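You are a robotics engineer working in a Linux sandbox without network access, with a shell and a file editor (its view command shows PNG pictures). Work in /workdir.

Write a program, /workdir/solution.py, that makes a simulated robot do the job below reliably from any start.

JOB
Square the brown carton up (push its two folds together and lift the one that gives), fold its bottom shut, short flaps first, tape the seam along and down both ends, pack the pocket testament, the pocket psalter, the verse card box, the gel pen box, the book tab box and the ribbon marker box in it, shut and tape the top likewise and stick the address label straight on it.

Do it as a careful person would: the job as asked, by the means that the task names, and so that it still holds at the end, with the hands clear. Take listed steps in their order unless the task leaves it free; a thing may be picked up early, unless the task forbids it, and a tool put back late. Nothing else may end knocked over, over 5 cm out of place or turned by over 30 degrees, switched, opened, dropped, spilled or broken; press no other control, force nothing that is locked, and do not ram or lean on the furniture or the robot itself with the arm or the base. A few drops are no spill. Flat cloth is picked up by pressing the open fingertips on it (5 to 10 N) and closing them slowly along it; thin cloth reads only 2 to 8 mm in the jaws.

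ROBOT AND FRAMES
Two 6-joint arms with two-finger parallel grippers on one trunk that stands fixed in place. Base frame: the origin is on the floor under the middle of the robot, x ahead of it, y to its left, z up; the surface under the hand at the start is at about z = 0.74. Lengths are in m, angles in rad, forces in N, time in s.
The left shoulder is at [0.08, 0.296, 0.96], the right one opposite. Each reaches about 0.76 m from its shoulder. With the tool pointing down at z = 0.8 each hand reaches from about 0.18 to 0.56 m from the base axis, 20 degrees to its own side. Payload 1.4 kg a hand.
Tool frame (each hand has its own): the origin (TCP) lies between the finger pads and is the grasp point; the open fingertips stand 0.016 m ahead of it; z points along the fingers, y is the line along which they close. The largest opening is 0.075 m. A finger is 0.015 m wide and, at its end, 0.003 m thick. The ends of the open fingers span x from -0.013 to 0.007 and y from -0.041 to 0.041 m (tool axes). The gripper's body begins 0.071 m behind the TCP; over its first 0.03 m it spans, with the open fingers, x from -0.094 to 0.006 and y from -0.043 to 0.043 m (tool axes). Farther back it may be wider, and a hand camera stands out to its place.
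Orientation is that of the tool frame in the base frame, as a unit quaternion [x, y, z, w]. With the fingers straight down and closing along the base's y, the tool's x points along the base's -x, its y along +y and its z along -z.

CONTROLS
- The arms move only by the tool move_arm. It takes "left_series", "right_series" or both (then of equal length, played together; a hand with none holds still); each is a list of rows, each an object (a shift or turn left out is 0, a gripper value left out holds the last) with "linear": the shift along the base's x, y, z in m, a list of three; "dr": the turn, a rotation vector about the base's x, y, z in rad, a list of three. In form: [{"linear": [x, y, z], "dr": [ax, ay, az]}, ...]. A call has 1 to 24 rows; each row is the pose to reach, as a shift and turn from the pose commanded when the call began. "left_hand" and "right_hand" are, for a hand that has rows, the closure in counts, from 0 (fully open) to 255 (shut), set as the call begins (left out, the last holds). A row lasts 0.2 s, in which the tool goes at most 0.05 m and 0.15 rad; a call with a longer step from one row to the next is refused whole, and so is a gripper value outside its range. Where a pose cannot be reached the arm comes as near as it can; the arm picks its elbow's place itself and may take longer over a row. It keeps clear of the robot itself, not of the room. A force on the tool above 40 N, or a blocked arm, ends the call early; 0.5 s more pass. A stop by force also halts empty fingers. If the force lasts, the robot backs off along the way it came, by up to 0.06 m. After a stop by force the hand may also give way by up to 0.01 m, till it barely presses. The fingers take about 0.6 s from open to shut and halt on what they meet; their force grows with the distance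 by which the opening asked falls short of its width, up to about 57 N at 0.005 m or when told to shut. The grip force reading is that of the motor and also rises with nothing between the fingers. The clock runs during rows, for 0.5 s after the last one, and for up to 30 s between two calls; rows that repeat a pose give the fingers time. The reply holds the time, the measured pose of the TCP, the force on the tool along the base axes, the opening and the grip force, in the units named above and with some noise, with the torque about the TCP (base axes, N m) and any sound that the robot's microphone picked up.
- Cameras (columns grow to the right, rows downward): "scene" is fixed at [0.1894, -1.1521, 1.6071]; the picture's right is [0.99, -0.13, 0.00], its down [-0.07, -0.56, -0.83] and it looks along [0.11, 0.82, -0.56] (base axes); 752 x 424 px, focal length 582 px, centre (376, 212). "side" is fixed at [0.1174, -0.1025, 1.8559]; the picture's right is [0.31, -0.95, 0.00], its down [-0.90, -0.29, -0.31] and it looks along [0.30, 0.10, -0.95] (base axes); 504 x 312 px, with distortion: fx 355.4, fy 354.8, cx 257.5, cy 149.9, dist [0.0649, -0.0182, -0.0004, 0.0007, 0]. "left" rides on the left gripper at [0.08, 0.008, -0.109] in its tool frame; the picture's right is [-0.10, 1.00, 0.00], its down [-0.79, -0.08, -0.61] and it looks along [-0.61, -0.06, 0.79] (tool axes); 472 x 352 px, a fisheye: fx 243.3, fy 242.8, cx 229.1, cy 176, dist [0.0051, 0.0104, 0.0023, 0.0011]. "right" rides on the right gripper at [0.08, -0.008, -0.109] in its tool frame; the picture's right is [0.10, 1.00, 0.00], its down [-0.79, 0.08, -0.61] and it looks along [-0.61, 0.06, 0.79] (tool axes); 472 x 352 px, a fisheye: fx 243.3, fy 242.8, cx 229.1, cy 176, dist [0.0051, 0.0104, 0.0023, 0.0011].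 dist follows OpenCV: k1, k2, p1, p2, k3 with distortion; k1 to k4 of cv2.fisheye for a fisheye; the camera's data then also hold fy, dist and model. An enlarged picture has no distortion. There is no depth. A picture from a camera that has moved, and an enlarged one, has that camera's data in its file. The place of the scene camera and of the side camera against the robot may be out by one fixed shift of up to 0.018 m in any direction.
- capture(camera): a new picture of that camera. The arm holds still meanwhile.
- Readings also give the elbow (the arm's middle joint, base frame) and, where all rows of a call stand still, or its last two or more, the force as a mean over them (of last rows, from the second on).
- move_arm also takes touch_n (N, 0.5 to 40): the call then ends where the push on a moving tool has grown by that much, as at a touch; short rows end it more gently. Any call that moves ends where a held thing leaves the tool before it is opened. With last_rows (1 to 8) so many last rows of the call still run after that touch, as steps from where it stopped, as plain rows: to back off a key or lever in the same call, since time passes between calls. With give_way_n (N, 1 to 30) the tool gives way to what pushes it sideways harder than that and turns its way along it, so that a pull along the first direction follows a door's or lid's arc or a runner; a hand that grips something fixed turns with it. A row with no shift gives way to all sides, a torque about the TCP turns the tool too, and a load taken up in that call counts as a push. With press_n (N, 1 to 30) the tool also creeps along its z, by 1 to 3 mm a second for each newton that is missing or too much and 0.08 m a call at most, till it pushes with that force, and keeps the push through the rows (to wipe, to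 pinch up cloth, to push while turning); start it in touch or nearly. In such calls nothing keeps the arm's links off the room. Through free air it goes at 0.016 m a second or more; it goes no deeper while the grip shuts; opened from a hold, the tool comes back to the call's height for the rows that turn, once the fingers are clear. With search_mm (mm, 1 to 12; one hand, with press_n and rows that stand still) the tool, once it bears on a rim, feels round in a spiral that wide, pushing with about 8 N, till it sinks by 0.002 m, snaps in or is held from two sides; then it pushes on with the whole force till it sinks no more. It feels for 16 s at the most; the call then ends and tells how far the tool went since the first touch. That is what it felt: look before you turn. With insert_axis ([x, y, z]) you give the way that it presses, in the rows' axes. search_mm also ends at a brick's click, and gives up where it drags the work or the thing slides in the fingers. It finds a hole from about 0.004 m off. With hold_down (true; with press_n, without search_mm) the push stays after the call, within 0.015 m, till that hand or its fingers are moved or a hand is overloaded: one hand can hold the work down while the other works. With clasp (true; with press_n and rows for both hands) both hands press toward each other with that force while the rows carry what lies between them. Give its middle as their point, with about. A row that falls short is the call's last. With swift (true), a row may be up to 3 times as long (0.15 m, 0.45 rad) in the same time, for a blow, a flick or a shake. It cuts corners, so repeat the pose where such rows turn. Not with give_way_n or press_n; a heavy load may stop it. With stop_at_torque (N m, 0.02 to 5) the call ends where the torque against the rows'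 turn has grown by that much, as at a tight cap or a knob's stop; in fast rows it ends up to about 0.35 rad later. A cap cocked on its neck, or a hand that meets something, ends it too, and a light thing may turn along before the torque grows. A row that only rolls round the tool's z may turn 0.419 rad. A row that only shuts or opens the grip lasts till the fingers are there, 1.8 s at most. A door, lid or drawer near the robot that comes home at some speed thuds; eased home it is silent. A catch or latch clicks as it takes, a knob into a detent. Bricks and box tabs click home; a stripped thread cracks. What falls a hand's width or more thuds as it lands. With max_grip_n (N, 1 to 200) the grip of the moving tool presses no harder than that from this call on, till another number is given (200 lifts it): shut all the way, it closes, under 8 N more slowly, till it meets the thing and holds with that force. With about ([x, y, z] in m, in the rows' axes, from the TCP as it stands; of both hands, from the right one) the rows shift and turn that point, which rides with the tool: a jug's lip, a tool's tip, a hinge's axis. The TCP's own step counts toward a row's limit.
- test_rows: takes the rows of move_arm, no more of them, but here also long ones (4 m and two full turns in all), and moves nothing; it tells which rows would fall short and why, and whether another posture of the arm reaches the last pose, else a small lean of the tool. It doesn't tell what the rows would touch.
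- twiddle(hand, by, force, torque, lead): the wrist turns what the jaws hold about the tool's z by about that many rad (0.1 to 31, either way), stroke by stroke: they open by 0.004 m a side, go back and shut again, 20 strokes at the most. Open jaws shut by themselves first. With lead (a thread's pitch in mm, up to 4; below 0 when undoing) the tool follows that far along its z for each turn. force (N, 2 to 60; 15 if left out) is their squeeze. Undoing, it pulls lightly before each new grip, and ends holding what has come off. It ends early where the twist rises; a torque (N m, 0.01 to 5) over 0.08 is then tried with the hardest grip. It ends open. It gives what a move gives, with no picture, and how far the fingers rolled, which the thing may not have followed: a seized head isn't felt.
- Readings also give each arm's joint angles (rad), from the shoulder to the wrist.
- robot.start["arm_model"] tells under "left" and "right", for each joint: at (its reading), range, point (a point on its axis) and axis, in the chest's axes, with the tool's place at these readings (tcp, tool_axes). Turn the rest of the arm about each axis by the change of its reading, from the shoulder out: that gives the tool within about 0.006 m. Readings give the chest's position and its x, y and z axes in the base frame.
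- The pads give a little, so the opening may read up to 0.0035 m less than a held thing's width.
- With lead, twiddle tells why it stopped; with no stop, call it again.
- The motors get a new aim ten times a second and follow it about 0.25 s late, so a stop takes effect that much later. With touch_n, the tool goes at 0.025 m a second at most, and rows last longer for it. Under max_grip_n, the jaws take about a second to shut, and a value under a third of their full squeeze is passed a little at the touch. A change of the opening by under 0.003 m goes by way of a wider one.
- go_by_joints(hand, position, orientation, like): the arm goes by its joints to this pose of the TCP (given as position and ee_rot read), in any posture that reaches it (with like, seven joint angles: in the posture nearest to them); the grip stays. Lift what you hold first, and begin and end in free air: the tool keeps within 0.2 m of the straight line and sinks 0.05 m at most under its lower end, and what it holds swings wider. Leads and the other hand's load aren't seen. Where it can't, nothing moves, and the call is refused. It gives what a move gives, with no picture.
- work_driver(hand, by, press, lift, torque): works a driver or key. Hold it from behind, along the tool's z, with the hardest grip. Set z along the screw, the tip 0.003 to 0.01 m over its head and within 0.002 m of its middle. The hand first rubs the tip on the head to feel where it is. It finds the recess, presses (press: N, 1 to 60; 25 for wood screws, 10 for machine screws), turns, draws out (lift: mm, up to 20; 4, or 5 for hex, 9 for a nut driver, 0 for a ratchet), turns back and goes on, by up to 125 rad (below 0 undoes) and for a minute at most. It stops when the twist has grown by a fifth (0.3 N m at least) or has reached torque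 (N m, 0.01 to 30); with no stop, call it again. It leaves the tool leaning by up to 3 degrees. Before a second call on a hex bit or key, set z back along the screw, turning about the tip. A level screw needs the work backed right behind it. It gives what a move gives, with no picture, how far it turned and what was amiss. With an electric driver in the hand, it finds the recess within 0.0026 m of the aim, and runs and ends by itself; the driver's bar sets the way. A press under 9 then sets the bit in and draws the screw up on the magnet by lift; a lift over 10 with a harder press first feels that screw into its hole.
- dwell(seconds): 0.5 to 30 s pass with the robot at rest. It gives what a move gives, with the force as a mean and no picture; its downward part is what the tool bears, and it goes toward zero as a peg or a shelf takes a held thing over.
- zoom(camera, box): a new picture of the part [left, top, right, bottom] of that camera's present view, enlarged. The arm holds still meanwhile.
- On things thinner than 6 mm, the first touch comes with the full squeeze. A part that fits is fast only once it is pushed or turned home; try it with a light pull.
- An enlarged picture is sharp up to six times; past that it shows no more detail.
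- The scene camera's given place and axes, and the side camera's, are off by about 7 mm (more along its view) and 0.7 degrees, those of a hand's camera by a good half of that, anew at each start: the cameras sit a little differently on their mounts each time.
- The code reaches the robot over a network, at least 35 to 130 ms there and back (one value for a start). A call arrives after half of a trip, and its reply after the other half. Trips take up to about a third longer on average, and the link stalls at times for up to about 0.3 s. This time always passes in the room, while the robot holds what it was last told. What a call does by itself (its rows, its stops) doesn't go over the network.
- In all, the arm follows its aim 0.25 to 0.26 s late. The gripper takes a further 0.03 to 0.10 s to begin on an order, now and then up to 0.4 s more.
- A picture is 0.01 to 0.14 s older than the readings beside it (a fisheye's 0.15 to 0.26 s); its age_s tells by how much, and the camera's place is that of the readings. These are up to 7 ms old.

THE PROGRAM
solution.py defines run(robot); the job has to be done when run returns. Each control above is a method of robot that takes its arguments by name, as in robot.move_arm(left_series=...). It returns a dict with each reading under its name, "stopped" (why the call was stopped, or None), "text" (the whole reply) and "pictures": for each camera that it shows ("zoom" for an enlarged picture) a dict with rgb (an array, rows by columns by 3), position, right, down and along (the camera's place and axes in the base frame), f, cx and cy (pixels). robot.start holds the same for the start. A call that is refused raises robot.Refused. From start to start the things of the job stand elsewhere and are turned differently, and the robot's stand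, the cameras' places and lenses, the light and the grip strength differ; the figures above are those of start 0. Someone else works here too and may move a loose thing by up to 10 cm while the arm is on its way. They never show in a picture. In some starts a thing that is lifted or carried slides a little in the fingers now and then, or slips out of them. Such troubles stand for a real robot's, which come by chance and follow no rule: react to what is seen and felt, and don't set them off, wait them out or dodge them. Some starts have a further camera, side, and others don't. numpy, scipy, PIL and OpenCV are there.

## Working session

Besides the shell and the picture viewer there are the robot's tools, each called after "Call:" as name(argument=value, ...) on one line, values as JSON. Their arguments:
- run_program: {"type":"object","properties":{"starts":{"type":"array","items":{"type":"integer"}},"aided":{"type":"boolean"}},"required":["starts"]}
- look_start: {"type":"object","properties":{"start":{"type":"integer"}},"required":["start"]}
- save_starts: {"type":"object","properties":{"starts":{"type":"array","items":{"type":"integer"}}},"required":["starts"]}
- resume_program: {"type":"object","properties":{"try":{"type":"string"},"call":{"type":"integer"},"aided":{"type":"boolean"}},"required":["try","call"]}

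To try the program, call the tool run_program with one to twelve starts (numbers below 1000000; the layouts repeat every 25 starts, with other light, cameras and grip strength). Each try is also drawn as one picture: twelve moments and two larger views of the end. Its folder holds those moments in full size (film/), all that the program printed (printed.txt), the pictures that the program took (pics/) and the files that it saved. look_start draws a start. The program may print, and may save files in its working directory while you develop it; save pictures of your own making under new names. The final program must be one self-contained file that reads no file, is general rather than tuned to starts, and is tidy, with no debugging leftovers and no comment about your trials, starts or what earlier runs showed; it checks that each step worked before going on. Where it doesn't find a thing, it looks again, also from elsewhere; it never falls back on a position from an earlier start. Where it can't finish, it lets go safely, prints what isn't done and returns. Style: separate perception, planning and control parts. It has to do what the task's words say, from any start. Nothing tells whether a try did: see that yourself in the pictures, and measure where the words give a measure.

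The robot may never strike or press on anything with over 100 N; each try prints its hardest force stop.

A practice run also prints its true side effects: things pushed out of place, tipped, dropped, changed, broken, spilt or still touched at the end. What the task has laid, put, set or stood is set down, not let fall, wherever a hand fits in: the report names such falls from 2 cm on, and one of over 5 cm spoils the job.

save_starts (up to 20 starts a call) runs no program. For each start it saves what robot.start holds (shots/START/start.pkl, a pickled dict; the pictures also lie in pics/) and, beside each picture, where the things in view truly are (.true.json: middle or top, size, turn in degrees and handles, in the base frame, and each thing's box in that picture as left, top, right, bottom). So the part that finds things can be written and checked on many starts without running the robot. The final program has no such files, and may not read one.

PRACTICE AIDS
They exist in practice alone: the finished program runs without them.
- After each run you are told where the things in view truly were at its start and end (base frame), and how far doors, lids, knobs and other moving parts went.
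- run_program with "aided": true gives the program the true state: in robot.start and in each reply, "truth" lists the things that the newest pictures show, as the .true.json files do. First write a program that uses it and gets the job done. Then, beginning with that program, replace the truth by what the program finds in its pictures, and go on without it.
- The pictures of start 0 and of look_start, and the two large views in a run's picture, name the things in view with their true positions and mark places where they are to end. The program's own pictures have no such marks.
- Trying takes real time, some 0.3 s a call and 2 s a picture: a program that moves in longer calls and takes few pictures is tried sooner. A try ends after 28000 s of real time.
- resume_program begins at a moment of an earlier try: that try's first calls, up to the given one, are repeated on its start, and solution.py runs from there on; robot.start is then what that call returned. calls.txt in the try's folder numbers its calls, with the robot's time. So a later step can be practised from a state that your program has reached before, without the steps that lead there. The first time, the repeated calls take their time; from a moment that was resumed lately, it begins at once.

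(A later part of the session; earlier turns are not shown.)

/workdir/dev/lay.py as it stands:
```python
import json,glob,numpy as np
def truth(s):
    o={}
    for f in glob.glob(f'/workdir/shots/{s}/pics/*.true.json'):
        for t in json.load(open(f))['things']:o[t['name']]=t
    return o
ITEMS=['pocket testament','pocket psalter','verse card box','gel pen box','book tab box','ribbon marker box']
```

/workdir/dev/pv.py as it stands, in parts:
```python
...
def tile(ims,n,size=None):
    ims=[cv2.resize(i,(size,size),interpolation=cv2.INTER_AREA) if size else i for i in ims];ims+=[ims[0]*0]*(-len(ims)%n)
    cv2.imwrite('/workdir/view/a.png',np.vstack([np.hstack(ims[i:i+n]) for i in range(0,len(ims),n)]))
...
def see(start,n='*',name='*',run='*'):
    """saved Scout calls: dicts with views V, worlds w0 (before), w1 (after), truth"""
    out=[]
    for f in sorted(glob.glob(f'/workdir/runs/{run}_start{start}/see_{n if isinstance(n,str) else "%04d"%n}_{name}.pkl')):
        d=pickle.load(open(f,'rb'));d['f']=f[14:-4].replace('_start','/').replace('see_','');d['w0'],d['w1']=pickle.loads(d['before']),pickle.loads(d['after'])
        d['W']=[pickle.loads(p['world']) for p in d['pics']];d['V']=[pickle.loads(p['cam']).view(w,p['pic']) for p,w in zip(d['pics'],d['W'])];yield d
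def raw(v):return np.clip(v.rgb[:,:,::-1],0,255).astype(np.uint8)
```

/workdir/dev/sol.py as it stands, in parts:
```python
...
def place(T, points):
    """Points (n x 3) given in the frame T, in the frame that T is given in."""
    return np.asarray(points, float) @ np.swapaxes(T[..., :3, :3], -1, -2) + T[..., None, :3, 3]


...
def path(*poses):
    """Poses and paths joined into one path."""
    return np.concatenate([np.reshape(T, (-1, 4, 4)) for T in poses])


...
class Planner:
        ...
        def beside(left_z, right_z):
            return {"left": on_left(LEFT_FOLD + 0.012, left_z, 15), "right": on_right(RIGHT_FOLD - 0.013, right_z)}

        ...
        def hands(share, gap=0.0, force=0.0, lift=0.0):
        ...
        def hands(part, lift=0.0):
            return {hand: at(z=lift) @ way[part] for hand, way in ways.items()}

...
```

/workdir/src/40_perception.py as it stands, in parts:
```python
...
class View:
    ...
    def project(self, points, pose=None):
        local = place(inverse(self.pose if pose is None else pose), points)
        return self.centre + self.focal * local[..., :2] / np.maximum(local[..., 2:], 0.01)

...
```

```bash
cd /workdir && sed 's/gun\[.*//' runs/086*/log.txt | cut -c1-200
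```

```text
== step 1 call 76 158s cpu 0 square the carton
 plan crack 0.18 7.0s left_pitch=0 right_pitch=17.3 left_x=0.025 right_x=-0.03 feel:l.free[0]=0.23(finger/box) rise:l.free[0]=0.25(finger/box)
  *83 stayed True q 0.79@1 0s
  #84 crack.lower l:e[-1  2  1] F[-2 -1  2] r:e[-1  0  1] F[0 0 3]  | carton[0.395, 0.111, 0.742] y-94.0 t0 
  #85 crack.feel l:e[-1  1  2] F[-4  0  5] r:e[-2  0  4] F[-5 -3 20]  | carton[0.395, 0.111, 0.742] y-94.0 t0 
  #86 crack.rise l:e[-1  1 -3] F[-3  0 -2] r:e[-2  0 -1] F[ 3  0 -4]  | carton[0.395, 0.111, 0.742] y-94.0 t0 
  #87 crack.meet l:e[1 1 0] F[-5 -1  2] r:e[-1 -2  0] F[-2 -2  1]  | carton[0.398, 0.115, 0.742] y-94.0 t0 
  #88 crack.brace l:e[1 0 2] F[-5  0  5] r:e[-1 -2  0] F[-3 -4  1]  | carton[0.398, 0.115, 0.742] y-94.0 t0 
  #89 crack.load l:e[ 6 11 -3] F[-2  7  4] r:e[-16 -26  -4] F[ 2 -2  1]  | carton[0.398, 0.115, 0.742] y-94.0 t0 
     . l:e[ 7 16 -5] F[ 6 12  5] r:e[-17 -31  -8] F[ 2 -5 -1]   carton[0.398, 0.115, 0.751] y-94.0 t5 
     . l:e[ 7 16 -6] F[-1 10  7] r:e[-14 -26 -12] F[ 2 -4  0]   carton[0.397, 0.115, 0.753] y-94.0 t6 
     . l:e[ 11  25 -13] F[-2 12  6] r:e[-16 -30 -21] F[ -6 -11  -2]   carton[0.397, 0.113, 0.742] y-94.0 t0 lw=16 
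     . l:e[ 17  39 -23] F[ 9 21  5] r:e[-21 -45 -34] F[ -9 -21   4]   carton[0.397, 0.113, 0.742] y-94.0 t0 lw=18 
  #93 crack.lift l:e[ 18  38 -24] F[ 9 21  5] r:e[-23 -47 -31] F[ -9 -21   4]  | carton[0.397, 0.113, 0.742] y-94.0 t0 lw=18 
     . l:e[ 5 12 -4] F[-5  5  3] r:e[ -8 -20  -9] F[ -2 -10   2]   carton[0.403, 0.113, 0.742] y-96.0 t0 lw=44
     . l:e[ 3  7 -2] F[-2  4  3] r:e[-2 -5  0] F[-5 -6  2]   carton[0.402, 0.112, 0.743] y-96.0 t0 lw=80
     . l:e[1 1 1] F[1 2 3] r:e[-1 -6 -2] F[3 1 2]   carton[0.402, 0.113, 0.742] y-96.0 t0 lw=48
     . l:e[0 1 1] F[1 2 2] r:e[-3 -4  0] F[-1  0  4]   carton[0.402, 0.113, 0.742] y-96.0 t0 lw=30 
  #97 crack.crease l:e[0 1 1] F[1 2 2] r:e[-3 -4  0] F[-1  0  4]  | carton[0.402, 0.113, 0.742] y-96.0 t0 lw=30 
  #98 crack.free l:e[-1  0 -3] F[-3 -2 -2] r:e[ 0  0 -1] F[ 0  1 -3]  | carton[0.402, 0.113, 0.742] y-96.0 t0 lw=26 
  *105 find_carton 410,106,-6 t0 w27 true -2,2,0 t0 w26 q 0.90 0.89 1s
 plan raise -0.09 5.2s y=0.0318 left_pitch=7.2 right_pitch=9.91 brace:l.free[0]=-0.09(finger/box) raise:l.free[0]=-0.00(finger/box)
  *112 stayed True q 0.73@5 0s
  #113 raise.lower l:e[0 2 0] F[1 1 2] r:e[-2  0  1] F[0 0 3]  | carton[0.402, 0.113, 0.742] y-96.0 t0 lw=26 
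  #114 raise.brace l:e[0 1 2] F[-3  0  5]  | carton[0.402, 0.113, 0.742] y-96.0 t0 lw=26 
  #116 raise.raise l:e[-2  7 -2] F[-5  6  4] r:e[ -4 -12  -6] F[-6 -9 -1]  | carton[0.4, 0.029, 0.747] y-90.0 t1 lw=109
  #117 raise.pin r:e[4 8 9] F[-4 -3  9]  | carton[0.399, 0.021, 0.747] y-90.0 t3 lt=3 lw=117
  #118 raise.clear l:e[ 1 -1  0] F[-6 -3  0]  | carton[0.399, 0.021, 0.742] y-90.0 t0
  #120 raise.over r:e[ 0 -2 15] F[-2 -9 21]  | carton[0.396, 0.043, 0.742] y-92.0 t0 lw=135
  #121 raise.back r:e[-2  6  3] F[2 3 3]  | carton[0.398, 0.042, 0.742] y-91.0 t0 lw=98
  #122 raise.free r:e[1 0 0] F[5 2 0]  | carton[0.398, 0.042, 0.742] y-91.0 t0 
  *128 find_carton 405,29,-2 t0 w91 true -2,-3,0 t0 w91 q 0.69 0.39 0.67 1s
== step 2 call 128 269s cpu 15 stand it bottom up
```

```bash
cd /workdir && cat dev/drystubs.py; cat dev/fake.py; tools/ed <<'E'
sub('70','squeeze=min(22 + 2 * self.setbacks, 28)','squeeze=min(19 + 3 * self.setbacks, 27)')
sub('52','beside(-0.002, -0.002)','beside(-0.002, -0.001)')
E
W=250 tools/log 'plan carry' '' 078 | head -40
```

```text
Control.LEAST_ROOM=-99
_go=Control.go
def go(c,m):
    try:_go(c,m)
    except Setback:
        print('NOWAY(%s)'%sys._getframe(2).f_code.co_name,end=' ')
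        for h,p in m.paths.items():c.world.aim[h]=c.world.arms[h].reading(path(p))[0]
Control.go=go
_pd=sol.plan_drag
def pd(w,n,g):print('drag%d'%(1e3*norm(origin(g)-origin(w.items[n]))),end=' ');return _pd(w,n,g)
sol.plan_drag=pd
def _play(c,*moves,**o):
    for m in moves:c.follow(m,o)
Control.play=_play
V.pose=np.eye(4)
sol.displacement=lambda *a:(np.zeros(3),1)
if os.environ.get('ONLY')=='carry':
    def _f(s):s.world.carton=s.world.carton.with_upper_flaps(90,90,90,90)
    Job.fold=Job.tape=_f;_st=Job.steps;Job.steps=lambda s:_st(s)[:6]
    _pc=sol.plan_carry
    def pc(w,tumbles):p=_pc(w,tumbles);print('[%.2f m%.0f s%.0f]'%(p.room,p.values['margin']*1e3,p.values['spread']*1e3),end=' ');return p
    sol.plan_carry=pc
"""worlds built from the saved truth, for offline planning"""
import sys;sys.path.insert(0,'/workdir/dev')
from sol import *
import lay,pickle,time
np.set_printoptions(precision=3,suppress=True,linewidth=200)
PARKQ={'left':np.array([.3,-.4,.2,1.2,0,0]),'right':np.array([-.3,-.4,.2,1.2,0,0])}
def world(s,seed=None):
    t=lay.truth(s);w=World();c=t['brown carton']
    if seed is not None:
        r=np.random.default_rng(seed);w.arms={h:Arm(h,r.normal(0,.8,18)*Arm.ERROR_SPREAD) for h in HANDS}
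    w.carton=Carton(on_table(*c['centre'][:2],c['yaw']+90));w.fixed=fixed_solids(w.carton)
    w.items={n:on_table(*t[n]['centre'][:2],t[n]['yaw']+90) for n in ITEMS}
    l=t['address label'];w.feeder=shift(l['centre'])@Rz(l['yaw']+90)
    w.gun=pickle.load(open('/workdir/dev/guns.pkl','rb'))[s] if s!=14 else at(.5,-.33,.769)
    for h in HANDS:w.aim[h]=w.arms[h].frames(PARKQ[h])[-1]
    return w
def explain(P,moves,lim=.95,n_=2):
    tools,opening=dict(P.tools),dict(P.world.opening);o=[]
    for n,m in moves.items():
        opening.update(m.opening);r=P.rooms(m,tools,opening)
        names=[h[0]+'.'+k for h in HANDS if h in m.paths for k in('joint','free','work','self')]+['arms']
        for k,a in zip(names,r):
            if a.min()<lim:
                x=''
                if 'joint' in k: h='left' if k[0]=='l' else 'right';x=np.degrees(P.world.arms[h].posture(path(m.paths[h])[a.argmin()])[0]).round().astype(int)
                if 'free' in k or 'work' in k:
                    h='left' if k[0]=='l' else 'right';A=P.world.arms[h];T=path(m.paths[h])[a.argmin()];B=np.vstack([A.balls(A.posture(T)[0],opening[h]),place(T,P.loads[h][0])]);rad=np.r_[BALL_RADIUS,P.loads[h][1]];I=BODY_BALLS if 'work' in k else np.arange(2,len(rad))
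                    g,nm,i=min(((d:=gaps(B[I],rad[I],G)).min(),nm,I[d.argmin()]) for nm,G in {**P.obstacles,'stand':STAND}.items() if nm not in m.ignore and (nm in m.touch)==('work' in k))
                    x='(%s/%s)'%('load' if i>=len(BALL_LINK) else 'finger' if BALL_FINGER[i] else f'L{BALL_LINK[i]}' if BALL_LINK[i]<6 else 'cam' if BALL_CENTRE[i,0]>0 else 'body',nm.split()[-1])
                o.append(f'{n}:{k}[{a.argmin()}]={a.min():.2f}{x}')
        tools.update({h:path(p)[-1] for h,p in m.paths.items()})
    return ' '.join(o[:n_])
def fmt(v): return ' '.join(f'{k}={x:.3g}' for k,x in v.items())
 plan carry .96 1.7s x=0.376 y=-0.0578 yaw=1.84 margin=0.0383 nearer=-0.0115 spread=0.0519 left_dip=41.5 right_dip=23.1 left_cone=42.1 right_cone=43.8 cone_gain=2.86 
 plan carry .95 4.7s x=0.379 y=-0.0578 yaw=1.54 margin=0.0409 nearer=-0.00784 spread=0.0505 left_dip=37 right_dip=23.1 left_cone=42.1 right_cone=43.8 cone_gain=2.76 
```

```bash
cd /workdir && tools/ed <<'E'
sub('52','''np.minimum(cone + cone_gain * share, 48)''','''np.minimum(cone + cone_gain * share, STEEPEST_CONE)''')
sub('52','''left_cone=(35, 25, 46),
        right_cone=(42 if carton.tumbles == 2 else 35, 25, 46), cone_gain=(5 * tumbles, -10, 20))''','''
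        left_cone=(34, 22, STEEPEST_CONE), right_cone=(34, 22, STEEPEST_CONE), cone_gain=(2 * tumbles, -10, 15))''')
sub('52','right_dip=(28, 10, 65), \n','right_dip=(28, 10, 65),\n')
sub('52','FLAP_PUSH = 9.5','''STEEPEST_CONE = 38                  # at more, the fingers' slippery struts bear on the wall, not their tips
FLAP_PUSH = 9.5''')
E
grep -h "plan carry" runs/078*/log.txt | sed 's/ plan carry//; s/left_/l/g; s/right_/r/g' | cut -c1-210 | awk 'NR%2==0' | head -16; time ONLY=carry LIM=.3 W=400 tools/dryall 1 3 10 13 17 2 22 9
```

```text
 0.92 10.6s x=0.379 y=0.0234 yaw=6.75 margin=0.0369 nearer=0.000694 spread=0.05 ldip=39.1 rdip=26 lcone=37.7 rcone=45.4 cone_gain=-2.86 
 0.96 1.2s x=0.355 y=0.0216 yaw=0.504 margin=0.0254 nearer=0.00793 spread=0.051 ldip=41.3 rdip=29.6 lcone=45.4 rcone=45.6 cone_gain=5.8 
 1.06 1.2s x=0.356 y=0.0516 yaw=-1.05 margin=0.0253 nearer=-0.00826 spread=0.051 ldip=38 rdip=21.9 lcone=44.3 rcone=44.8 cone_gain=4.73 
 0.99 1.5s x=0.374 y=-0.0372 yaw=3.56 margin=0.0327 nearer=-0.012 spread=0.0434 ldip=35.2 rdip=24.1 lcone=44.5 rcone=46 cone_gain=16.1 
 1.00 0.1s x=0.371 y=-0.0385 yaw=1.66 margin=0.026 nearer=0 spread=0.0497 ldip=38 rdip=24.1 lcone=46 rcone=43.2 cone_gain=5 
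 0.85 18.1s x=0.382 y=-0.0479 yaw=3.32 margin=0.0268 nearer=-0.00545 spread=0.05 ldip=38.6 rdip=21.2 lcone=34.5 rcone=41.8 cone_gain=3.78 near:r.free[0]=0.85(body/gun)
 0.87 14.2s x=0.381 y=-0.0373 yaw=2.38 margin=0.0352 nearer=-0.00778 spread=0.0507 ldip=38.3 rdip=25.2 lcone=34 rcone=36.1 cone_gain=1.93 near:r.free[0]=0.87(body/gun)
 0.82 8.9s x=0.424 y=-0.0236 yaw=5.7 margin=0.0297 nearer=0.0249 spread=0.0478 ldip=41.9 rdip=18 lcone=39.5 rcone=41.5 cone_gain=7.4 free:r.free[0]=0.82(finger/gun)
 0.99 0.2s x=0.388 y=-0.0501 yaw=3.01 margin=0.0417 nearer=-0.0119 spread=0.0497 ldip=38 rdip=24.1 lcone=46 rcone=44.1 cone_gain=5 
 0.87 11.3s x=0.378 y=0.019 yaw=5.67 margin=0.0306 nearer=0.00547 spread=0.0509 ldip=38.1 rdip=23.1 lcone=35.6 rcone=46 cone_gain=7.03 near:r.free[0]=0.87(finger/gun)
 0.88 9.4s x=0.372 y=0.0253 yaw=4.74 margin=0.0241 nearer=-0.0101 spread=0.044 ldip=36.7 rdip=30.6 lcone=34 rcone=31.5 cone_gain=4.45 clasp:r.joint[1]=0.89[  5  40  74 -83 -52  88] land:r.free[0]=0.88(finger/gu
 0.95 4.7s x=0.379 y=-0.0578 yaw=1.54 margin=0.0409 nearer=-0.00784 spread=0.0505 ldip=37 rdip=23.1 lcone=42.1 rcone=43.8 cone_gain=2.76 
1 [0.411 0.121] [0.50 m23 s41] [0.97 m26 s46] carry2.land:r.free=-0.40(body/gun) [-0.40 m31 s40] 
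2 [0.424 0.054] [0.50 m23 s43] [1.03 m25 s48] [0.39 m50 s44] 
3 [ 0.32  -0.058] crack0.feel:r.free=0.08(finger/gun) [0.69 m25 s50] [0.94 m26 s50] [0.70 m23 s44] 
9 [ 0.437 -0.03 ] [1.09 m42 s50] [1.07 m25 s51] [0.81 m40 s49] 
10 [ 0.387 -0.009] raise0.brace:l.free=0.27(finger/box) [0.80 m28 s50] [0.96 m26 s46] carry2.free:r.free=-0.16(body/gun) [-0.16 m31 s46] 
13 [0.395 0.111] crack0.brace:l.free=0.16(finger/box) raise0.brace:l.free=-0.09(finger/box) [0.45 m23 s44] [0.90 m26 s52] carry2.land:r.free=0.09(finger/gun) [0.09 m23 s40] 
17 [0.334 0.1  ] [0.53 m23 s40] [0.91 m25 s49] carry2.land:r.free=0.22(finger/gun) [0.22 m23 s40] 
22 [ 0.498 -0.058] [0.88 m28 s49] [1.03 m25 s44] [0.95 m39 s45] 
real	1m58.321s
user	3m35.419s
sys	0m3.115s
```

```bash
cd /workdir && tools/ed <<'E'
sub('52','left_cone, right_cone, cone_gain):','left_cone, right_cone, cone_gain, ease):')
sub('52','def hands(share, gap=0.0, force=0.0, lift=0.0):','def hands(share, gap=0.0, force=0.0, lift=0.0, steeper=0.0):')
sub('52','STEEPEST_CONE)\n                wall','STEEPEST_CONE) + steeper\n                wall')
sub('52','force=clasp, lift=-0.001), 0.004, 1, feel=dict.fromkeys(HANDS), **work)','force=clasp, lift=-0.001, steeper=ease), 0.004, 1, **felt)')
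sub('52','0.015, feel=dict.fromkeys(HANDS), **work)','0.015, **felt)')
sub('52','lift=[0.006, 0.035]), 0.012','lift=[0.006, 0.035], steeper=ease), 0.012')
sub('52','''    work = dict(ignore=("carton", "packed"))

    def build(x, y, yaw, margin''','''    work = dict(ignore=("carton", "packed"))
    felt = dict(feel=dict.fromkeys(HANDS), **work)

    def build(x, y, yaw, margin''')
sub('52','cone_gain=(2 * tumbles, -10, 15))','cone_gain=(2 * tumbles, -10, 15),\n        ease=(0, 0, 9))')
sub('52','CLASP, LIGHT_CLASP = 11.0, 5.5 ','CLASP, LIGHT_CLASP = 11.0, 8.0 ')
E
time ONLY=carry LIM=.55 W=400 tools/dryall 1 10 13 17 5 12; cat src/45_scout.py
```

```text
1 [0.411 0.121] raise0.brace:l.free=0.39(finger/box) carry0.near:r.free=0.48(body/gun) [0.48 m23 s41] [0.98 m25 s47] carry2.near:r.free=0.49(body/gun) [0.49 m23 s40] 
5 [ 0.386 -0.017] crack0.feel:r.free=-0.36(finger/gun) raise0.lower:r.free=-0.17(finger/gun) carry0.near:r.free=0.43(body/gun) [0.43 m23 s40] [1.02 m27 s54] [0.72 m33 s46] 
10 [ 0.387 -0.009] crack0.brace:l.free=0.35(finger/box) raise0.brace:l.free=0.27(finger/box) [0.80 m29 s49] [1.09 m25 s55] [0.79 m30 s48] 
12 [0.389 0.088] crack0.feel:r.free=-0.17(finger/gun) raise0.brace:l.free=0.11(finger/testament) carry0.near:r.free=0.46(body/gun) [0.46 m23 s48] [1.28 m27 s57] carry2.clasp:r.joint=0.33 [0.33 m23 s44] 
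13 [0.395 0.111] crack0.brace:l.free=0.16(finger/box) raise0.brace:l.free=-0.09(finger/box) carry0.near:r.free=0.40(body/gun) [0.40 m23 s46] [1.00 m26 s48] carry2.clasp:r.free=0.51(body/gun) [0.51 m23 s40] 
17 [0.334 0.1  ] carry0.near:r.free=0.51(body/gun) [0.51 m23 s42] [0.94 m25 s48] carry2.clasp:r.free=0.52(body/gun) [0.52 m23 s40] 
class Scout:
    """Leads the hand cameras to where they see a thing, and enters what they find in the world."""

    FOUND = 0.4         # the least share of a model's outline that must be seen

    def __init__(self, control):
        self.control, self.world = control, control.world
        self.cameras = {hand: Camera(control.robot.start, hand) for hand in HANDS}

    def glance(self, hand, target, radius):
        """A view of a ball round the target, from where the hand is."""
        camera = self.cameras[hand]
        return camera.view(self.world, self.control.zoom(hand, camera.box(self.world, target, radius)))

    def look(self, hand, target, radius, *stance):
        self.control.begin(plan_look(self.world, hand, target, *stance))
        return self.glance(hand, target, radius)

    def stayed(self, solids, hands):
        """Whether a thing is still where it was, as the hands that have come close see it."""
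        corners = all_corners(solids)
        middle = corners.mean(0)
        views = [self.glance(hand, middle, norm(corners - middle).max() + 0.04) for hand in hands]
        offset, quality = displacement(views, solids)
        return quality > self.FOUND and norm(offset) < 0.006

    # ---- the first look round ----

    def survey(self):
        self.calibrate()
        world = self.world
        x, y, _ = origin(world.carton.ground)
        world.zone = (min(x - 0.06, 0.37), x + 0.06, min(y - 0.1, 0.02), y - 0.01)
        world.gun = on_table(x + 0.14, y - 0.4) @ at(z=GUN_HALF_WIDTH)
        world.feeder = on_table(x, y - 0.5) @ at(z=LABEL_HEIGHT)
        self.find_gun()
        self.find_label()
        world.gun_home = world.gun
        self.control.stand_back("right")
        self.overview(ITEMS)

    def calibrate(self):
        """Find the flat carton, and from many views of it the errors of both arms."""
        world = self.world
        table, sheet = fixed_solids(Carton(on_table(0.36, 0.03)))
        table = table._replace(pose=at(z=0.06) @ table.pose)        # with what is not yet known on it
        world.fixed = [table, sheet]
        wide = [self.look(hand, vec(0.43, y, TABLE), 0.4, 0.4, 20) for hand, y in (("right", -0.3), ("left", 0.2))]
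        ground = settle(wide, search(wide, flat_solids, on_table(0.41, 0.03), 0.2, 40))
        world.fixed = [table, fixed_solids(Carton(ground))[1]]
        middle, views = origin(ground @ at(y=-HALF_WIDTH)), []
        for hand, s in SIDE.items():
            for distance, tilt, swing, roll in CALIBRATION_LOOKS:
                with suppress(Setback):
                    views.append(self.look(hand, middle, 0.27, distance, tilt, s * swing, s * roll))
        arms, ground, qualities = calibrate(views, ground)
        require(np.sum(qualities > 0.3) >= 15, "the views of the flat carton disagree")
        world.arms, world.carton = arms, Carton(ground)
        world.fixed = fixed_solids(world.carton)

    # ---- the carton ----

    def carton_views(self):
        """Two views of the carton, with the hands out of the way."""
        world, middle = self.world, origin(self.world.carton.middle)
        self.control.stand_back()
        views = [self.glance("left", middle, 0.3)]
        views.append(self.glance("right", middle, 0.3) if world.hold is None else
                     self.look("left", middle, 0.3, 0.36, 60, -40))
        others = [s for name, group in world.obstacles().items() if name in ("gun", *world.items) for s in group]
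        others += [s for hand, load in world.load.items() for s in moved(world.tool(hand), load)]
        return [view.disregard(others) for view in views]

    def find_carton(self, *states):
        """See where the carton is and in which of the states; gives the views."""
        states, views = states or [self.world.carton], self.carton_views()
        for reach in (0.04, 0.14):
            fits = [fit_carton(views, state, reach) for state in states]
            fits += [(replace(carton, bottom=state.bottom, top=state.top), quality)
                     for (carton, quality), state in zip(fits, states)]
            # Brown things behind the carton must not pass for a flap, so misses count more than hits.
            carton, quality = max(fits, key=lambda fit: coverage(views, fit[0].solids()) @ (1, -3))
            if quality > self.FOUND:
                self.world.carton = carton
                return views
        raise Setback("the carton is not to be seen")

    def bare_parts(self, views):
        """The parts of the upper end that are seen to lack tape."""
        return {part for part, share in taped_shares(views, self.world.carton).items() if share < 0.9}

    # ---- the gun and the label ----

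    STANCES = ((0.33, 20), (0.4, 35, 30), (0.4, 35, -30))

    def find_gun(self):
        world = self.world
        for stance, spin in zip(self.STANCES, (50, 180, 180)):
            view = self.look("right", origin(world.gun @ at(-0.14, 0.05)), stance[0] - 0.06, *stance)
            gun, quality = locate([view], gun_solids, world.gun, 0.15, spin)
            if quality > self.FOUND:
                world.gun = gun
                return
        raise Setback("the tape gun is not to be seen")

    def find_hold(self):
        """See how the gun sits in the right hand, sighting along the seam that it is to follow."""
        world, control = self.world, self.control
        control.begin(plan_show_gun(world))
        carton, views = world.carton.solids(), []
        gun = moved(control.tool("right"), world.load["right"])
        target = origin(world.carton.mouth @ at(0, -0.03, 0.07))
        along_seam = heading(world.carton.ground) - 90 - bearing(world, "left", target)
        for tilt, swing in ((65, 0), (55, -15)):
            view = self.look("left", target, 0.3, 0.38, tilt, along_seam + swing)
            view.pose = shift(-displacement([copy(view).disregard(gun)], carton)[0]) @ view.pose
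            views.append(view.disregard(carton))
        hold, quality = fit_hold(views, control.tool("right"), world.hold)
        require(quality > self.FOUND / 2, "the tape gun is not to be seen in the hand")
        world.hold_gun(hold)

    def find_label(self):
        world = self.world
        for stance in self.STANCES:
            views = [self.look("right", origin(world.feeder), stance[0] - 0.13, *stance)]
            rough = search(views, lambda top: label_solids(top) + feeder_solids(top), world.feeder, 0.15, 30)
            label, quality = locate(views, label_solids, rough, 0.012, 6)
            if quality > self.FOUND:
                world.feeder = label
                return
        raise Setback("the label is not to be seen on its feeder")

    def label_on_carton(self):
        """The label's pose in the frame of the carton's top, or None."""
        mouth = self.world.carton.mouth
        for stance in self.STANCES:
            view = self.look("left", origin(mouth), 0.17, *stance)
            label, quality = locate([view], label_solids, mouth @ Rz(90), 0.06, 60)
            if quality > self.FOUND:
                return inverse(mouth) @ label
        return None

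    # ---- the goods ----

    def overview(self, names):
        """Find goods anywhere on the left half of the table."""
        views, missing = [], set(names)
        for looks in ([(0.33, 0.28, 10, 0), (0.58, 0.28, 35, 0)], [(0.6, 0.15, 35, -25), (0.4, 0.45, 25, 20)]):
            for x, y, tilt, swing in looks if missing else ():
                views.append(self.look("left", vec(x, y, TABLE), 0.3, 0.38, tilt, swing))
                views[-1].disregard(self.world.carton.solids())
            for name in sorted(missing):
                ground, quality = locate(views, partial(item_solids, name), on_table(0.48, 0.28), 0.3, 90)
                right, wrong = coverage(views, item_solids(name, ground))
                if quality > self.FOUND or (quality > 0.1 and right > 2 * wrong):
                    self.world.items[name] = ground
                    missing.remove(name)
        require(not missing, f"not to be seen: {', '.join(missing)}")

    def find_item(self, name):
        world = self.world
        for swing in (0, 25):
            view = self.look("left", origin(world.items[name]), 0.17, 0.3, 25, swing)
            ground, quality = locate([view.disregard(world.carton.solids())], partial(item_solids, name),
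                                     world.items[name], 0.12, 90)
            if quality > self.FOUND:
                world.items[name] = ground
                return
            self.overview([name])
        raise Setback(f"the {name} is not to be seen clearly")

    def sights(self, name):
        """Whether the left hand, from close by, still sees the item; corrects its place."""
        ground, views = self.world.items[name], [self.glance("left", origin(self.world.items[name]), 0.12)]
        x, quality = refine(views, lambda x: item_solids(name, nudged(ground, x)), [0.01, 0.01, 5], (30, 15, 6))
        self.world.items[name] = nudged(ground, x)
        return quality > self.FOUND

    def find_packed(self, name, berth=None):
        """Whether the item lies in the carton: near its berth, under the hand, or else anywhere."""
        world, model = self.world, partial(item_solids, name)
        ground = world.carton.ground
        if berth is not None:
            views = [self.glance("left", origin(ground @ berth), 0.13)]
            places = [search(views, model, ground @ berth, 0.04, 30)]
        else:
            views = [self.look("left", origin(ground), 0.17, 0.38, 5, swing) for swing in (-30, 30)]
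            places = [search(views, model, ground @ at(z=FLOOR + z), 0.06, 90) for z in (0, 0.022, 0.044)]
        found = max(places, key=lambda pose: agreement(views, model(pose)))
        right, wrong = coverage(views, model(found))
        if right > 0.5 * wrong:
            world.packed[name] = inverse(ground) @ found
            world.items.pop(name, None)
        return name in world.packed
real	1m27.376s
user	2m48.057s
sys	0m2.383s
```

```bash
cd /workdir && ls runs/078_start302 | tr '\n' ' ' | cut -c1-2500; cat dev/pv.py; grep -n "strip\|tack" runs/078_start302/log.txt | sed 's/| .*//' | cut -c1-150 | tail -52
```

```text
calls.txt film film.png log.txt pics printed.txt see_0068_calibrate.pkl see_0072_find_gun.pkl see_0075_find_label.pkl see_0082_overview.pkl see_0088_stayed.pkl see_0103_find_carton.pkl see_0109_stayed.pkl see_0125_find_carton.pkl see_0133_stayed.pkl see_0149_find_carton.pkl see_0157_stayed.pkl see_0173_find_carton.pkl see_0181_stayed.pkl see_0197_find_carton.pkl see_0203_stayed.pkl see_0219_find_carton.pkl see_0222_find_gun.pkl see_0225_stayed.pkl see_0238_find_hold.pkl see_0242_stayed.pkl see_0272_find_carton.pkl see_0282_find_hold.pkl see_0286_stayed.pkl see_0316_find_carton.pkl see_0323_find_hold.pkl see_0328_stayed.pkl see_0363_find_carton.pkl see_0373_find_hold.pkl see_0378_stayed.pkl see_0414_find_carton.pkl see_0421_find_hold.pkl see_0432_find_gun.pkl see_0438_find_carton.pkl see_0449_stayed.pkl see_0465_find_carton.pkl see_0473_stayed.pkl see_0489_find_carton.pkl see_0492_find_item.pkl see_0495_sights.pkl see_0507_find_packed.pkl see_0513_find_carton.pkl see_0516_find_item.pkl see_0519_sights.pkl see_0530_find_packed.pkl see_0536_find_carton.pkl see_0539_find_item.pkl see_0542_sights.pkl see_0554_find_packed.pkl see_0560_find_carton.pkl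 see_0563_find_item.pkl see_0566_sights.pkl see_0578_find_packed.pkl see_0584_find_carton.pkl see_0587_find_item.pkl see_0590_sights.pkl see_0604_find_packed.pkl see_0612_find_carton.pkl see_0618_find_packed.pkl see_0621_find_item.pkl see_0624_sights.pkl see_0635_find_packed.pkl see_0641_find_carton.pkl see_0644_find_item.pkl see_0651_find_item.pkl see_0654_sights.pkl see_0666_find_packed.pkl see_0672_find_carton.pkl see_0678_stayed.pkl see_0702_find_carton.pkl see_0705_find_gun.pkl see_0708_stayed.pkl see_0721_find_hold.pkl see_0725_stayed.pkl see_0755_find_carton.pkl see_0762_find_hold.pkl see_0767_stayed.pkl see_0801_find_carton.pkl see_0808_find_hold.pkl see_0819_find_gun.pkl see_0825_find_carton.pkl see_0831_find_label.pkl see_0834_stayed.pkl see_0848_stayed.pkl see_0855_stayed.pkl see_0872_find_carton.pkl see_0875_label_on_carton.pkl snap00.pkl snap01.pkl snap02.pkl snap03.pkl snap04.pkl snap05.pkl snap06.pkl snap07.pkl snap08.pkl snap09.pkl snap10.pkl snap11.pkl snap12.pkl snap13.pkl snap14.pkl snap15.pkl solution.py v01_setback150.png v02_setback274.png v03_setback365.png v04_setback596.png v05_setback605.png v06_peel.enter.png v07_peel.peel.png v08_label.lay.png v09_label.press.png v10_label.out.png 
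"""offline perception helpers"""
from fake import *
import glob
STARTS=(28,8,9,11,41,23)
def load(s,cal=False):
    cams,D=pickle.load(open(glob.glob(f'/workdir/runs/064_start{s}/data.pkl')[0],'rb'));w=World();T={**lay.truth(s%25),**D[-1]['truth']}
    if cal:w.arms={h:Arm(h,x) for h,x in pickle.load(open(f'/workdir/dev/cal{s}.pkl','rb')).items()}
    for c in cams.values():c.grey=None
    for d in D: w.aim=d['aim'];d['v']=cams[d['hand']].view(w,d['pic'])
    return w,D,T
def tile(ims,n,size=None):
    ims=[cv2.resize(i,(size,size),interpolation=cv2.INTER_AREA) if size else i for i in ims];ims+=[ims[0]*0]*(-len(ims)%n)
    cv2.imwrite('/workdir/view/a.png',np.vstack([np.hstack(ims[i:i+n]) for i in range(0,len(ims),n)]))
def draw(v,solids=(),colour=None,pts=()):
    im=np.clip(v.rgb[:,:,::-1],0,255).astype(np.uint8).copy()
    for m,c in([(v.shade(colour),(255,255,0))] if colour else [])+[(v.clear,(255,0,255)),(v.mask(solids),(0,255,0))]:
        cv2.drawContours(im,cv2.findContours((m>.5).astype(np.uint8),cv2.RETR_LIST,cv2.CHAIN_APPROX_NONE)[0],-1,c,1)
    for p in pts:cv2.circle(im,tuple(np.round(p).astype(int)),1,(0,0,255),-1)
    return im
def see(start,n='*',name='*',run='*'):
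    """saved Scout calls: dicts with views V, worlds w0 (before), w1 (after), truth"""
    out=[]
    for f in sorted(glob.glob(f'/workdir/runs/{run}_start{start}/see_{n if isinstance(n,str) else "%04d"%n}_{name}.pkl')):
        d=pickle.load(open(f,'rb'));d['f']=f[14:-4].replace('_start','/').replace('see_','');d['w0'],d['w1']=pickle.loads(d['before']),pickle.loads(d['after'])
        d['W']=[pickle.loads(p['world']) for p in d['pics']];d['V']=[pickle.loads(p['cam']).view(w,p['pic']) for p,w in zip(d['pics'],d['W'])];yield d
def raw(v):return np.clip(v.rgb[:,:,::-1],0,255).astype(np.uint8)
188:  #401 strip_end.set r:e[ 10 -23  -9] F[-2 -1 -6] l:e[ 2  2 -3] F[4 4 0] ROLL[  -4 -125  -14] t57 d[ 6 -4 -3] R 
189:  #402 strip_end.press r:e[ 15 -30 -10] F[  1 -10  -2] l:e[ 2  3 -4] F[ 0  7 -2] ROLL[  -4 -122  -12] t57 d[ 6 -5 -4]  
190:  #403 strip_end.down r:e[ 15 -32  -8] F[-2 -7 -1] l:e[ 2  3 -4] F[ 0  8 -2] ROLL[  -1 -121  -52] t57 d[ 6 -5 -4] R 
191:  #404 strip_end.cut r:e[  4 -24 -12] F[-1 -7 -7] l:e[ 2  3 -2] F[1 5 2] ROLL[  12 -124  -49] t32 d[ 5 -5 -3] S 
192:  #405 strip_end.off r:e[ -4  -4 -12] F[-3  2 -6] l:e[ 0  0 -1] F[-4  0  2] ROLL[   1 -166  -49] t35 d[ 5 -1 -2]  
193:  #406 strip_end.up r:e[ 2 -6 -6] F[-2  2 -9] ROLL[   4 -164   31] t44 d[ 6 -2 -2]  
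371: plan tack 0.97 0.0s hold_y=0.08 hold_lean=40 start_y=0 run_tilt=45 
373:  #726 tack.hold l:e[ 11 -21  22] F[-2  3 25] ROLL[ -53 -624  386] t-32 d[ 4 -1 -1]  
374:  #728 tack.near r:e[ -8  -7 -15] F[ 0  0 -1] ROLL[-3 -2 64] t45 d[ 4  1 -2]  
375:  #729 tack.touch r:e[-1 -1 -1] F[1 0 3] ROLL[-2 -2 11] t45 d[4 3 0] R 
376:  #730 tack.press r:e[12 12 34] F[1 0 9] ROLL[-5 -4  6] t44 d[6 3 3]  
377:  #731 tack.roll 0 r:e[14 13 38] F[-1 -2 11] ROLL[-3 -2  4] t45 d[6 3 5] R 
378:  #732 tack.roll 1 r:e[ 7 15 29] F[4 1 8] ROLL[-11 -28   5] t47 d[5 5 4] R 
379:  #733 tack.roll 2 r:e[ 3 15 23] F[-4  4  3] ROLL[-12 -62   6] t47 d[4 6 3] R 
380:  #734 tack.roll 3 r:e[-2 14 19] F[-3  2  4] ROLL[ -12 -100    6] t46 d[5 6 3] R 
381:  #735 tack.over r:e[ 4 -8 -7] F[-4  4 -4] ROLL[   4 -141   14] t57 d[ 6  2 -2]  
382:  #736 tack.hover l:e[-2  0  1] F[ 1  0 -3] ROLL[   4 -141   14] t57 d[ 6  2 -2]  
383: plan strip_end 0.92 5.3s lean=56.6 depth=0.03 tilt=56.9 
384:  #739 strip_end.round r:e[ 3 -6 -6] F[-2 -2 -1] l:e[-2  0  2] F[0 3 3] ROLL[   3 -138  -16] t57 d[ 7  0 -1]  
385:  #740 strip_end.near r:e[ 4 -7 -7] F[ 5 -4 -4] l:e[-2  0  1] F[0 3 3] ROLL[   4 -130  -19] t56 d[ 7  0 -2]  
386:  #741 strip_end.meet r:e[ 10 -14  -9] F[ 0 -4 -1] l:e[-2  1  0] F[2 6 1] ROLL[   3 -128  -19] t56 d[ 7 -1 -2] R 
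387:  #742 strip_end.set r:e[ 15 -20 -13] F[ 1 -4 -7] l:e[-1  2 -3] F[-4  4  2] ROLL[  -1 -126  -14] t57 d[ 9 -2 -4] R 
388:  #743 strip_end.press r:e[ 21 -27 -15] F[ 1 -9 -5] l:e[-1  3 -5] F[-2  8 -1] ROLL[  -2 -122  -11] t57 d[ 9 -4 -5]  
389:  #744 strip_end.down r:e[ 22 -28 -11] F[-1 -9 -1] l:e[-1  4 -5] F[-2  7  0] ROLL[   1 -122  -50] t57 d[ 9 -3 -5] RSR 
390:  #745 strip_end.cut r:e[  9 -27 -12] F[ 1 -7 -6] l:e[-1  2 -2] F[-4  5  3] ROLL[  12 -126  -49] t32 d[ 8 -4 -4] S 
391:  #746 strip_end.off r:e[ -5  -4 -10] F[-1  2 -5] l:e[ 0  0 -1] F[0 0 0] ROLL[   1 -165  -47] t35 d[ 7  1 -2]  
392:  #747 strip_end.up r:e[ 0 -6 -7] F[-4  3 -8] ROLL[   4 -163   32] t44 d[ 7  1 -2]  
396: plan strip 0.52 6.2s hold_y=0.075 hold_yaw=-49.9 hold_lean=72 tilt=13 run_tilt=45.6 near:arms[2]=0.52 press:arms[0]=0.56
398:  #768 strip.hold l:e[ 39 -39  67] F[-4  6 24] ROLL[ -63 -622  386] t-30 d[ 0  1 -3]  
399:  #770 strip.near r:e[ -5  -8 -13] F[-2 -4 -3] ROLL[  1 148 -41] t14 d[-2  0  0]  
400:  #771 strip.meet r:e[-6 10 -5] F[ 2  8 -2] ROLL[  3 120 -44] t13 d[-5  5  0]  
401:  #772 strip.set r:e[-6 31  3] F[ 2 10 -1] ROLL[  1 115 -43] t13 d[-4  8  1] R 
402:  #773 strip.up r:e[-4 33  2] F[ 1  5 -7] ROLL[  4 115  -8] t13 d[-4  8  1] R 
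403:  #774 strip.crest r:e[ -6  -9 -14] F[3 8 0] ROLL[  1 105  24] t13 d[-4  4 -1]  
404:  #775 strip.touch r:e[-3 -3 -2] F[0 1 2] ROLL[-6 98 10] t12 d[-2  3  2] R 
405:  #776 strip.press r:e[12 13 27] F[ 0  1 12] ROLL[-7 95  5] t11 d[-2  4  5]  
406:  #777 strip.roll 0 r:e[14 13 30] F[-1  2 14] ROLL[-2 97  4] t12 d[-2  5  6]  
407:  #778 strip.roll 1 r:e[20 26 38] F[1 3 9] ROLL[-7 46  3] t25 d[0 6 7] RR 
408:  #779 strip.roll 2 r:e[16 18 37] F[2 2 8] ROLL[-11 -23   4] t37 d[1 4 6] RR 
409:  #780 strip.roll 3 r:e[-1 14 20] F[-4  4  3] ROLL[-11 -98   4] t47 d[-1  4  5] RRR 
410:  #781 strip.over r:e[ 2 -6 -6] F[-1  2 -5] ROLL[   1 -139   15] t57 d[ 1 -1  0] R 
411:  #782 strip.hover l:e[ 1  0 -1] F[ 2 -1 -6] ROLL[   1 -139   15] t57 d[ 1  0 -1]  
412: plan strip_end 1.01 0.1s lean=55 depth=0.03 tilt=57 
413:  #785 strip_end.round r:e[ 1 -6 -7] F[ 0  0 -1] l:e[-1 -1  2] F[0 1 2] ROLL[   1 -139  -18] t57 d[1 0 0]  
414:  #786 strip_end.near r:e[ 1 -6 -8] F[ 5 -6 -4] l:e[-2  0  1] F[0 3 2] ROLL[   1 -128  -20] t56 d[ 2 -2 -1]  
415:  #787 strip_end.meet r:e[  8 -14  -9] F[ 0 -2 -6] l:e[-2  1 -1] F[-4  4  2] ROLL[   0 -126  -19] t57 d[ 2 -2 -2]  
416:  #788 strip_end.set r:e[ 15 -21 -12] F[ 1 -5 -7] l:e[-1  2 -4] F[-5  6  5] ROLL[  -4 -123  -12] t57 d[ 3 -5 -2] R 
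417:  #789 strip_end.press r:e[ 21 -28 -13] F[ 1 -7 -6] l:e[-1  4 -6] F[-5  5  0] ROLL[  -4 -120   -9] t57 d[ 4 -6 -4]  
418:  #790 strip_end.down r:e[ 21 -30 -11] F[ 0 -9 -1] l:e[-1  4 -6] F[-2  8  0] ROLL[  -1 -120  -50] t57 d[ 5 -5 -4] RSR 
419:  #791 strip_end.cut r:e[ 10 -26 -12] F[ 1 -8 -5] l:e[-1  2 -3] F[-3  5  1] ROLL[  14 -125  -49] t31 d[ 3 -5 -3] S 
420:  #792 strip_end.off r:e[-4 -6 -9] F[-6  3 -8] l:e[ 0 -1  0] F[-3 -1  0] ROLL[   3 -168  -45] t35 d[ 2  0 -1]  
421:  #793 strip_end.up r:e[ 1 -8 -8] F[-5  4 -7] ROLL[   3 -165   32] t44 d[ 1  0 -1]  
```

```bash
cd /workdir && cat > /tmp/a.py <<'E'
import sys;sys.path.insert(0,'/workdir/dev')
from pv import *
ims=[]
for n in (438,825,872):
    for d in see(302,n,run='078'):
        for v in d['V'][1:]:
            M=d['w1'].carton.mouth
            p=v.project(place(M,[(0,-.07,-.01)]))[0].astype(int) if hasattr(v,'project') else None
            im=raw(v);r=75 if len(ims)%2==0 or n==872 else 230;x,y=np.clip(p,r,472-r);ims.append(cv2.resize(im[y-r:y+r,x-r:x+r],(450,450),interpolation=cv2.INTER_CUBIC))
tile(ims,3)
E
tools/py /tmp/a.py; ls runs/078_start302/pics | awk -F_ '$1>434 && $1<445 || $1>822 && $1<830' | tr '\n' ' '; ls runs/078_start302/pics | tail -30 | tr '\n' ' '; cat src/40_perception.py | sed -n 1,153p
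```

```text
823_zoom.json 823_zoom.png 826_zoom.json 826_zoom.png 907_left.json 907_left.png 908_right.json 908_right.png 912_zoom.json 912_zoom.png 914_zoom.json 914_zoom.png 916_left.json 916_left.png 917_right.json 917_right.png 919_zoom.json 919_zoom.png 921_zoom.json 921_zoom.png 923_left.json 923_left.png 924_right.json 924_right.png 927_left.json 927_left.png 928_right.json 928_right.png 936_zoom.json 936_zoom.png 938_zoom.json 938_zoom.png 941_zoom.json 941_zoom.png # ======================================================================================
# Perception
# ======================================================================================

def tool_reading(reply, hand):
    T = shift(reply[f"{hand}_position"])
    T[:3, :3] = Rotation.from_quat(reply[f"{hand}_ee_rot"]).as_matrix()
    return T


def camera_reading(picture):
    T = shift(picture["position"])
    axes = np.column_stack([picture["right"], picture["down"], picture["along"]])
    T[:3, :3] = Rotation.from_matrix(axes).as_matrix()
    return T


class Camera:
    """A hand's camera. Only its enlarged pictures are used, since they have no distortion."""

    def __init__(self, start, hand):
        picture = start["pictures"][hand]
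        self.hand = hand
        self.mount = inverse(tool_reading(start, hand)) @ camera_reading(picture)
        self.focal, self.centre = picture["f"], np.array([picture["cx"], picture["cy"]])
        self.size = np.array(picture["rgb"].shape[1::-1])
        self.grey = None

    def box(self, world, target, radius):
        """The part of the fisheye's view that shows a ball round the target."""
        x, y, z = spot = place(inverse(world.tool(self.hand) @ self.mount), [target])[0]
        middle = self.centre + self.focal * np.arctan2(np.hypot(x, y), z) * unit(spot[:2])
        middle = np.clip(middle, 20, self.size - 20)
        half = self.focal * np.arctan2(radius, norm(spot))
        return np.clip([middle - half, middle + half], 0, self.size).astype(int).ravel().tolist()

    def view(self, world, picture):
        view = View(world, self, picture)
        self.grey = view.grey
        return view


def grey_of(chroma, light, guess):
    """The colour cast: the chroma of the table, which is bluer than all the card and wood."""
    samples = chroma[light > np.median(light)][::7]
    if guess is None:
        warmth = samples.sum(1)
        guess = np.median(samples[warmth < np.percentile(warmth, 40)], 0)
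    for reach in (0.15, 0.1, 0.07, 0.05):
        near = samples[norm(samples - guess) < reach]
        guess = near.mean(0) if len(near) > 200 else guess
    return guess


# Hue (degrees) and saturation ranges in the plane of log(red / green) and log(green / blue).
COLOURS = {"card": (47, 75, 0.2, 3.0), "tape": (50, 75, 0.55, 3.0), "red": (-12, 22, 0.4, 3.0),
           "orange": (46, 66, 0.6, 3.0), "maroon": (-19, 12, 0.4, 3.0), "pink": (-46, -19, 0.22, 0.8),
           "purple": (-90, -52, 0.26, 3.0), "blue": (-135, -95, 0.3, 3.0), "green": (120, 180, 0.25, 3.0)}


class View:
    """A picture: from where it was taken, its colours, and where the robot hides things in it."""

    def __init__(self, world, camera, picture):
        arm = world.arms[camera.hand]
        self.hand, self.mount = camera.hand, camera.mount
        self.q = arm.solve(camera_reading(picture) @ inverse(camera.mount))[0]
        self.sag = arm.sag(self.q)
        self.pose = self.pose_on(arm)
        self.focal, self.centre = picture["f"], np.array([picture["cx"], picture["cy"]]) - 0.5
        self.rgb = cv2.GaussianBlur(picture["rgb"].astype(np.float32), (0, 0), 0.8)
        chroma, light = -np.diff(np.log(self.rgb + 4), axis=-1), self.rgb.mean(-1)
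        self.grey = grey_of(chroma, light, camera.grey)
        self.chroma = chroma - self.grey
        self.rgb *= np.exp(np.cumsum(np.r_[0, self.grey])).astype(np.float32)
        self.light = light / np.median(light[(norm(self.chroma) < 0.1) & (light > np.median(light))])
        self.clear = 1 - self.robot_mask(world)
        self.shades = {}

    def pose_on(self, arm):
        return arm.tool(self.q, self.sag) @ self.mount @ arm.camera_twist

    def project(self, points, pose=None):
        local = place(inverse(self.pose if pose is None else pose), points)
        return self.centre + self.focal * local[..., :2] / np.maximum(local[..., 2:], 0.01)

    def blank(self):
        return np.zeros(self.rgb.shape[:2], np.float32)

    def mask(self, solids):
        mask = self.blank()
        for solid in solids:
            hull = cv2.convexHull(np.int32(16 * self.project(corners_of(solid))))
            cv2.fillConvexPoly(mask, hull, 1.0, shift=4)
        return mask

    def disregard(self, solids):
        """Leave out of all fits what these solids cover."""
        near = [s for s in solids if place(inverse(self.pose), corners_of(s))[:, 2].min() > 0.02]
        self.clear = self.clear * (1 - self.mask([s._replace(half=s.half + 0.008) for s in near]))
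        return self

    def robot_mask(self, world):
        rows, columns = np.indices(self.rgb.shape[:2])
        rays = vec(columns - self.centre[0], rows - self.centre[1], self.focal) @ self.pose[:3, :3].T
        rim = corners_of(STAND[0])[-1] - origin(self.pose)
        mask = np.float32(rays[..., 0] * rim[2] > rays[..., 2] * rim[0])
        for hand, arm in world.arms.items():
            own = hand == self.hand
            q = self.q if own else arm.solve(world.aim[hand])[0]
            balls = arm.balls(q + arm.sag(q), world.opening[hand])
            radii = BALL_RADIUS + (0.004 if own else 0.01)
            ahead = place(inverse(self.pose), balls)[:, 2] > radii + 0.015
            for link, finger in set(zip(BALL_LINK[ahead], BALL_FINGER[ahead])):
                part = ahead & (BALL_LINK == link) & (BALL_FINGER == finger)
                skin = balls[part, None] + radii[part, None, None] * unit(UNIT_DRUM[::3] * (1, 1, 0.4))
                cv2.fillConvexPoly(mask, cv2.convexHull(np.int32(self.project(skin.reshape(-1, 3)))), 1.0)
        return mask

    def shade(self, colour):
        """1 where the picture has that colour, else 0."""
        if colour not in self.shades:
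            self.shades[colour] = np.float32(self.coloured(colour))
        return self.shades[colour]

    def coloured(self, colour):
        saturation = norm(self.chroma)
        if colour == "white":
            paper = np.uint8((saturation < 0.15) & (self.light > 0.75))
            return cv2.morphologyEx(paper, cv2.MORPH_CLOSE, np.ones((7, 7)))
        if colour == "slate":
            return (saturation < 0.25) & (self.light < 0.6)
        first, last, least, most = COLOURS[colour]
        hue = np.degrees(np.arctan2(self.chroma[..., 1], self.chroma[..., 0]))
        beyond = np.abs((hue - (first + last) / 2 + 180) % 360 - 180) - (last - first) / 2
        strong = (beyond < 0) & (saturation > least) & (saturation < most)
        tinged = (beyond < 18) & (saturation > 0.12)
        return cover_print(strong, tinged) if any(colour in item for item in ITEMS.values()) else strong


def cover_print(strong, tinged):
    """The patches of strong colour, with their thin pale margins and the print that these enclose."""
    broad = cv2.dilate(cv2.erode(np.uint8(tinged & ~strong), np.ones((7, 7))), np.ones((13, 13)))
    patches = cv2.connectedComponents(np.uint8(strong | (tinged & (broad == 0))))[1]
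    found = np.uint8(np.isin(patches, patches[strong]))
    for patch in cv2.findContours(found, cv2.RETR_EXTERNAL, cv2.CHAIN_APPROX_SIMPLE)[0]:
        cv2.fillConvexPoly(found, cv2.convexHull(patch), 1)
    return found


def sample(image, pixels):
    """An image's values at pixels (rows x columns x 2); 0 outside it."""
    return cv2.remap(image, np.float32(np.clip(pixels, -9, 9999)), None, cv2.INTER_LINEAR)
```

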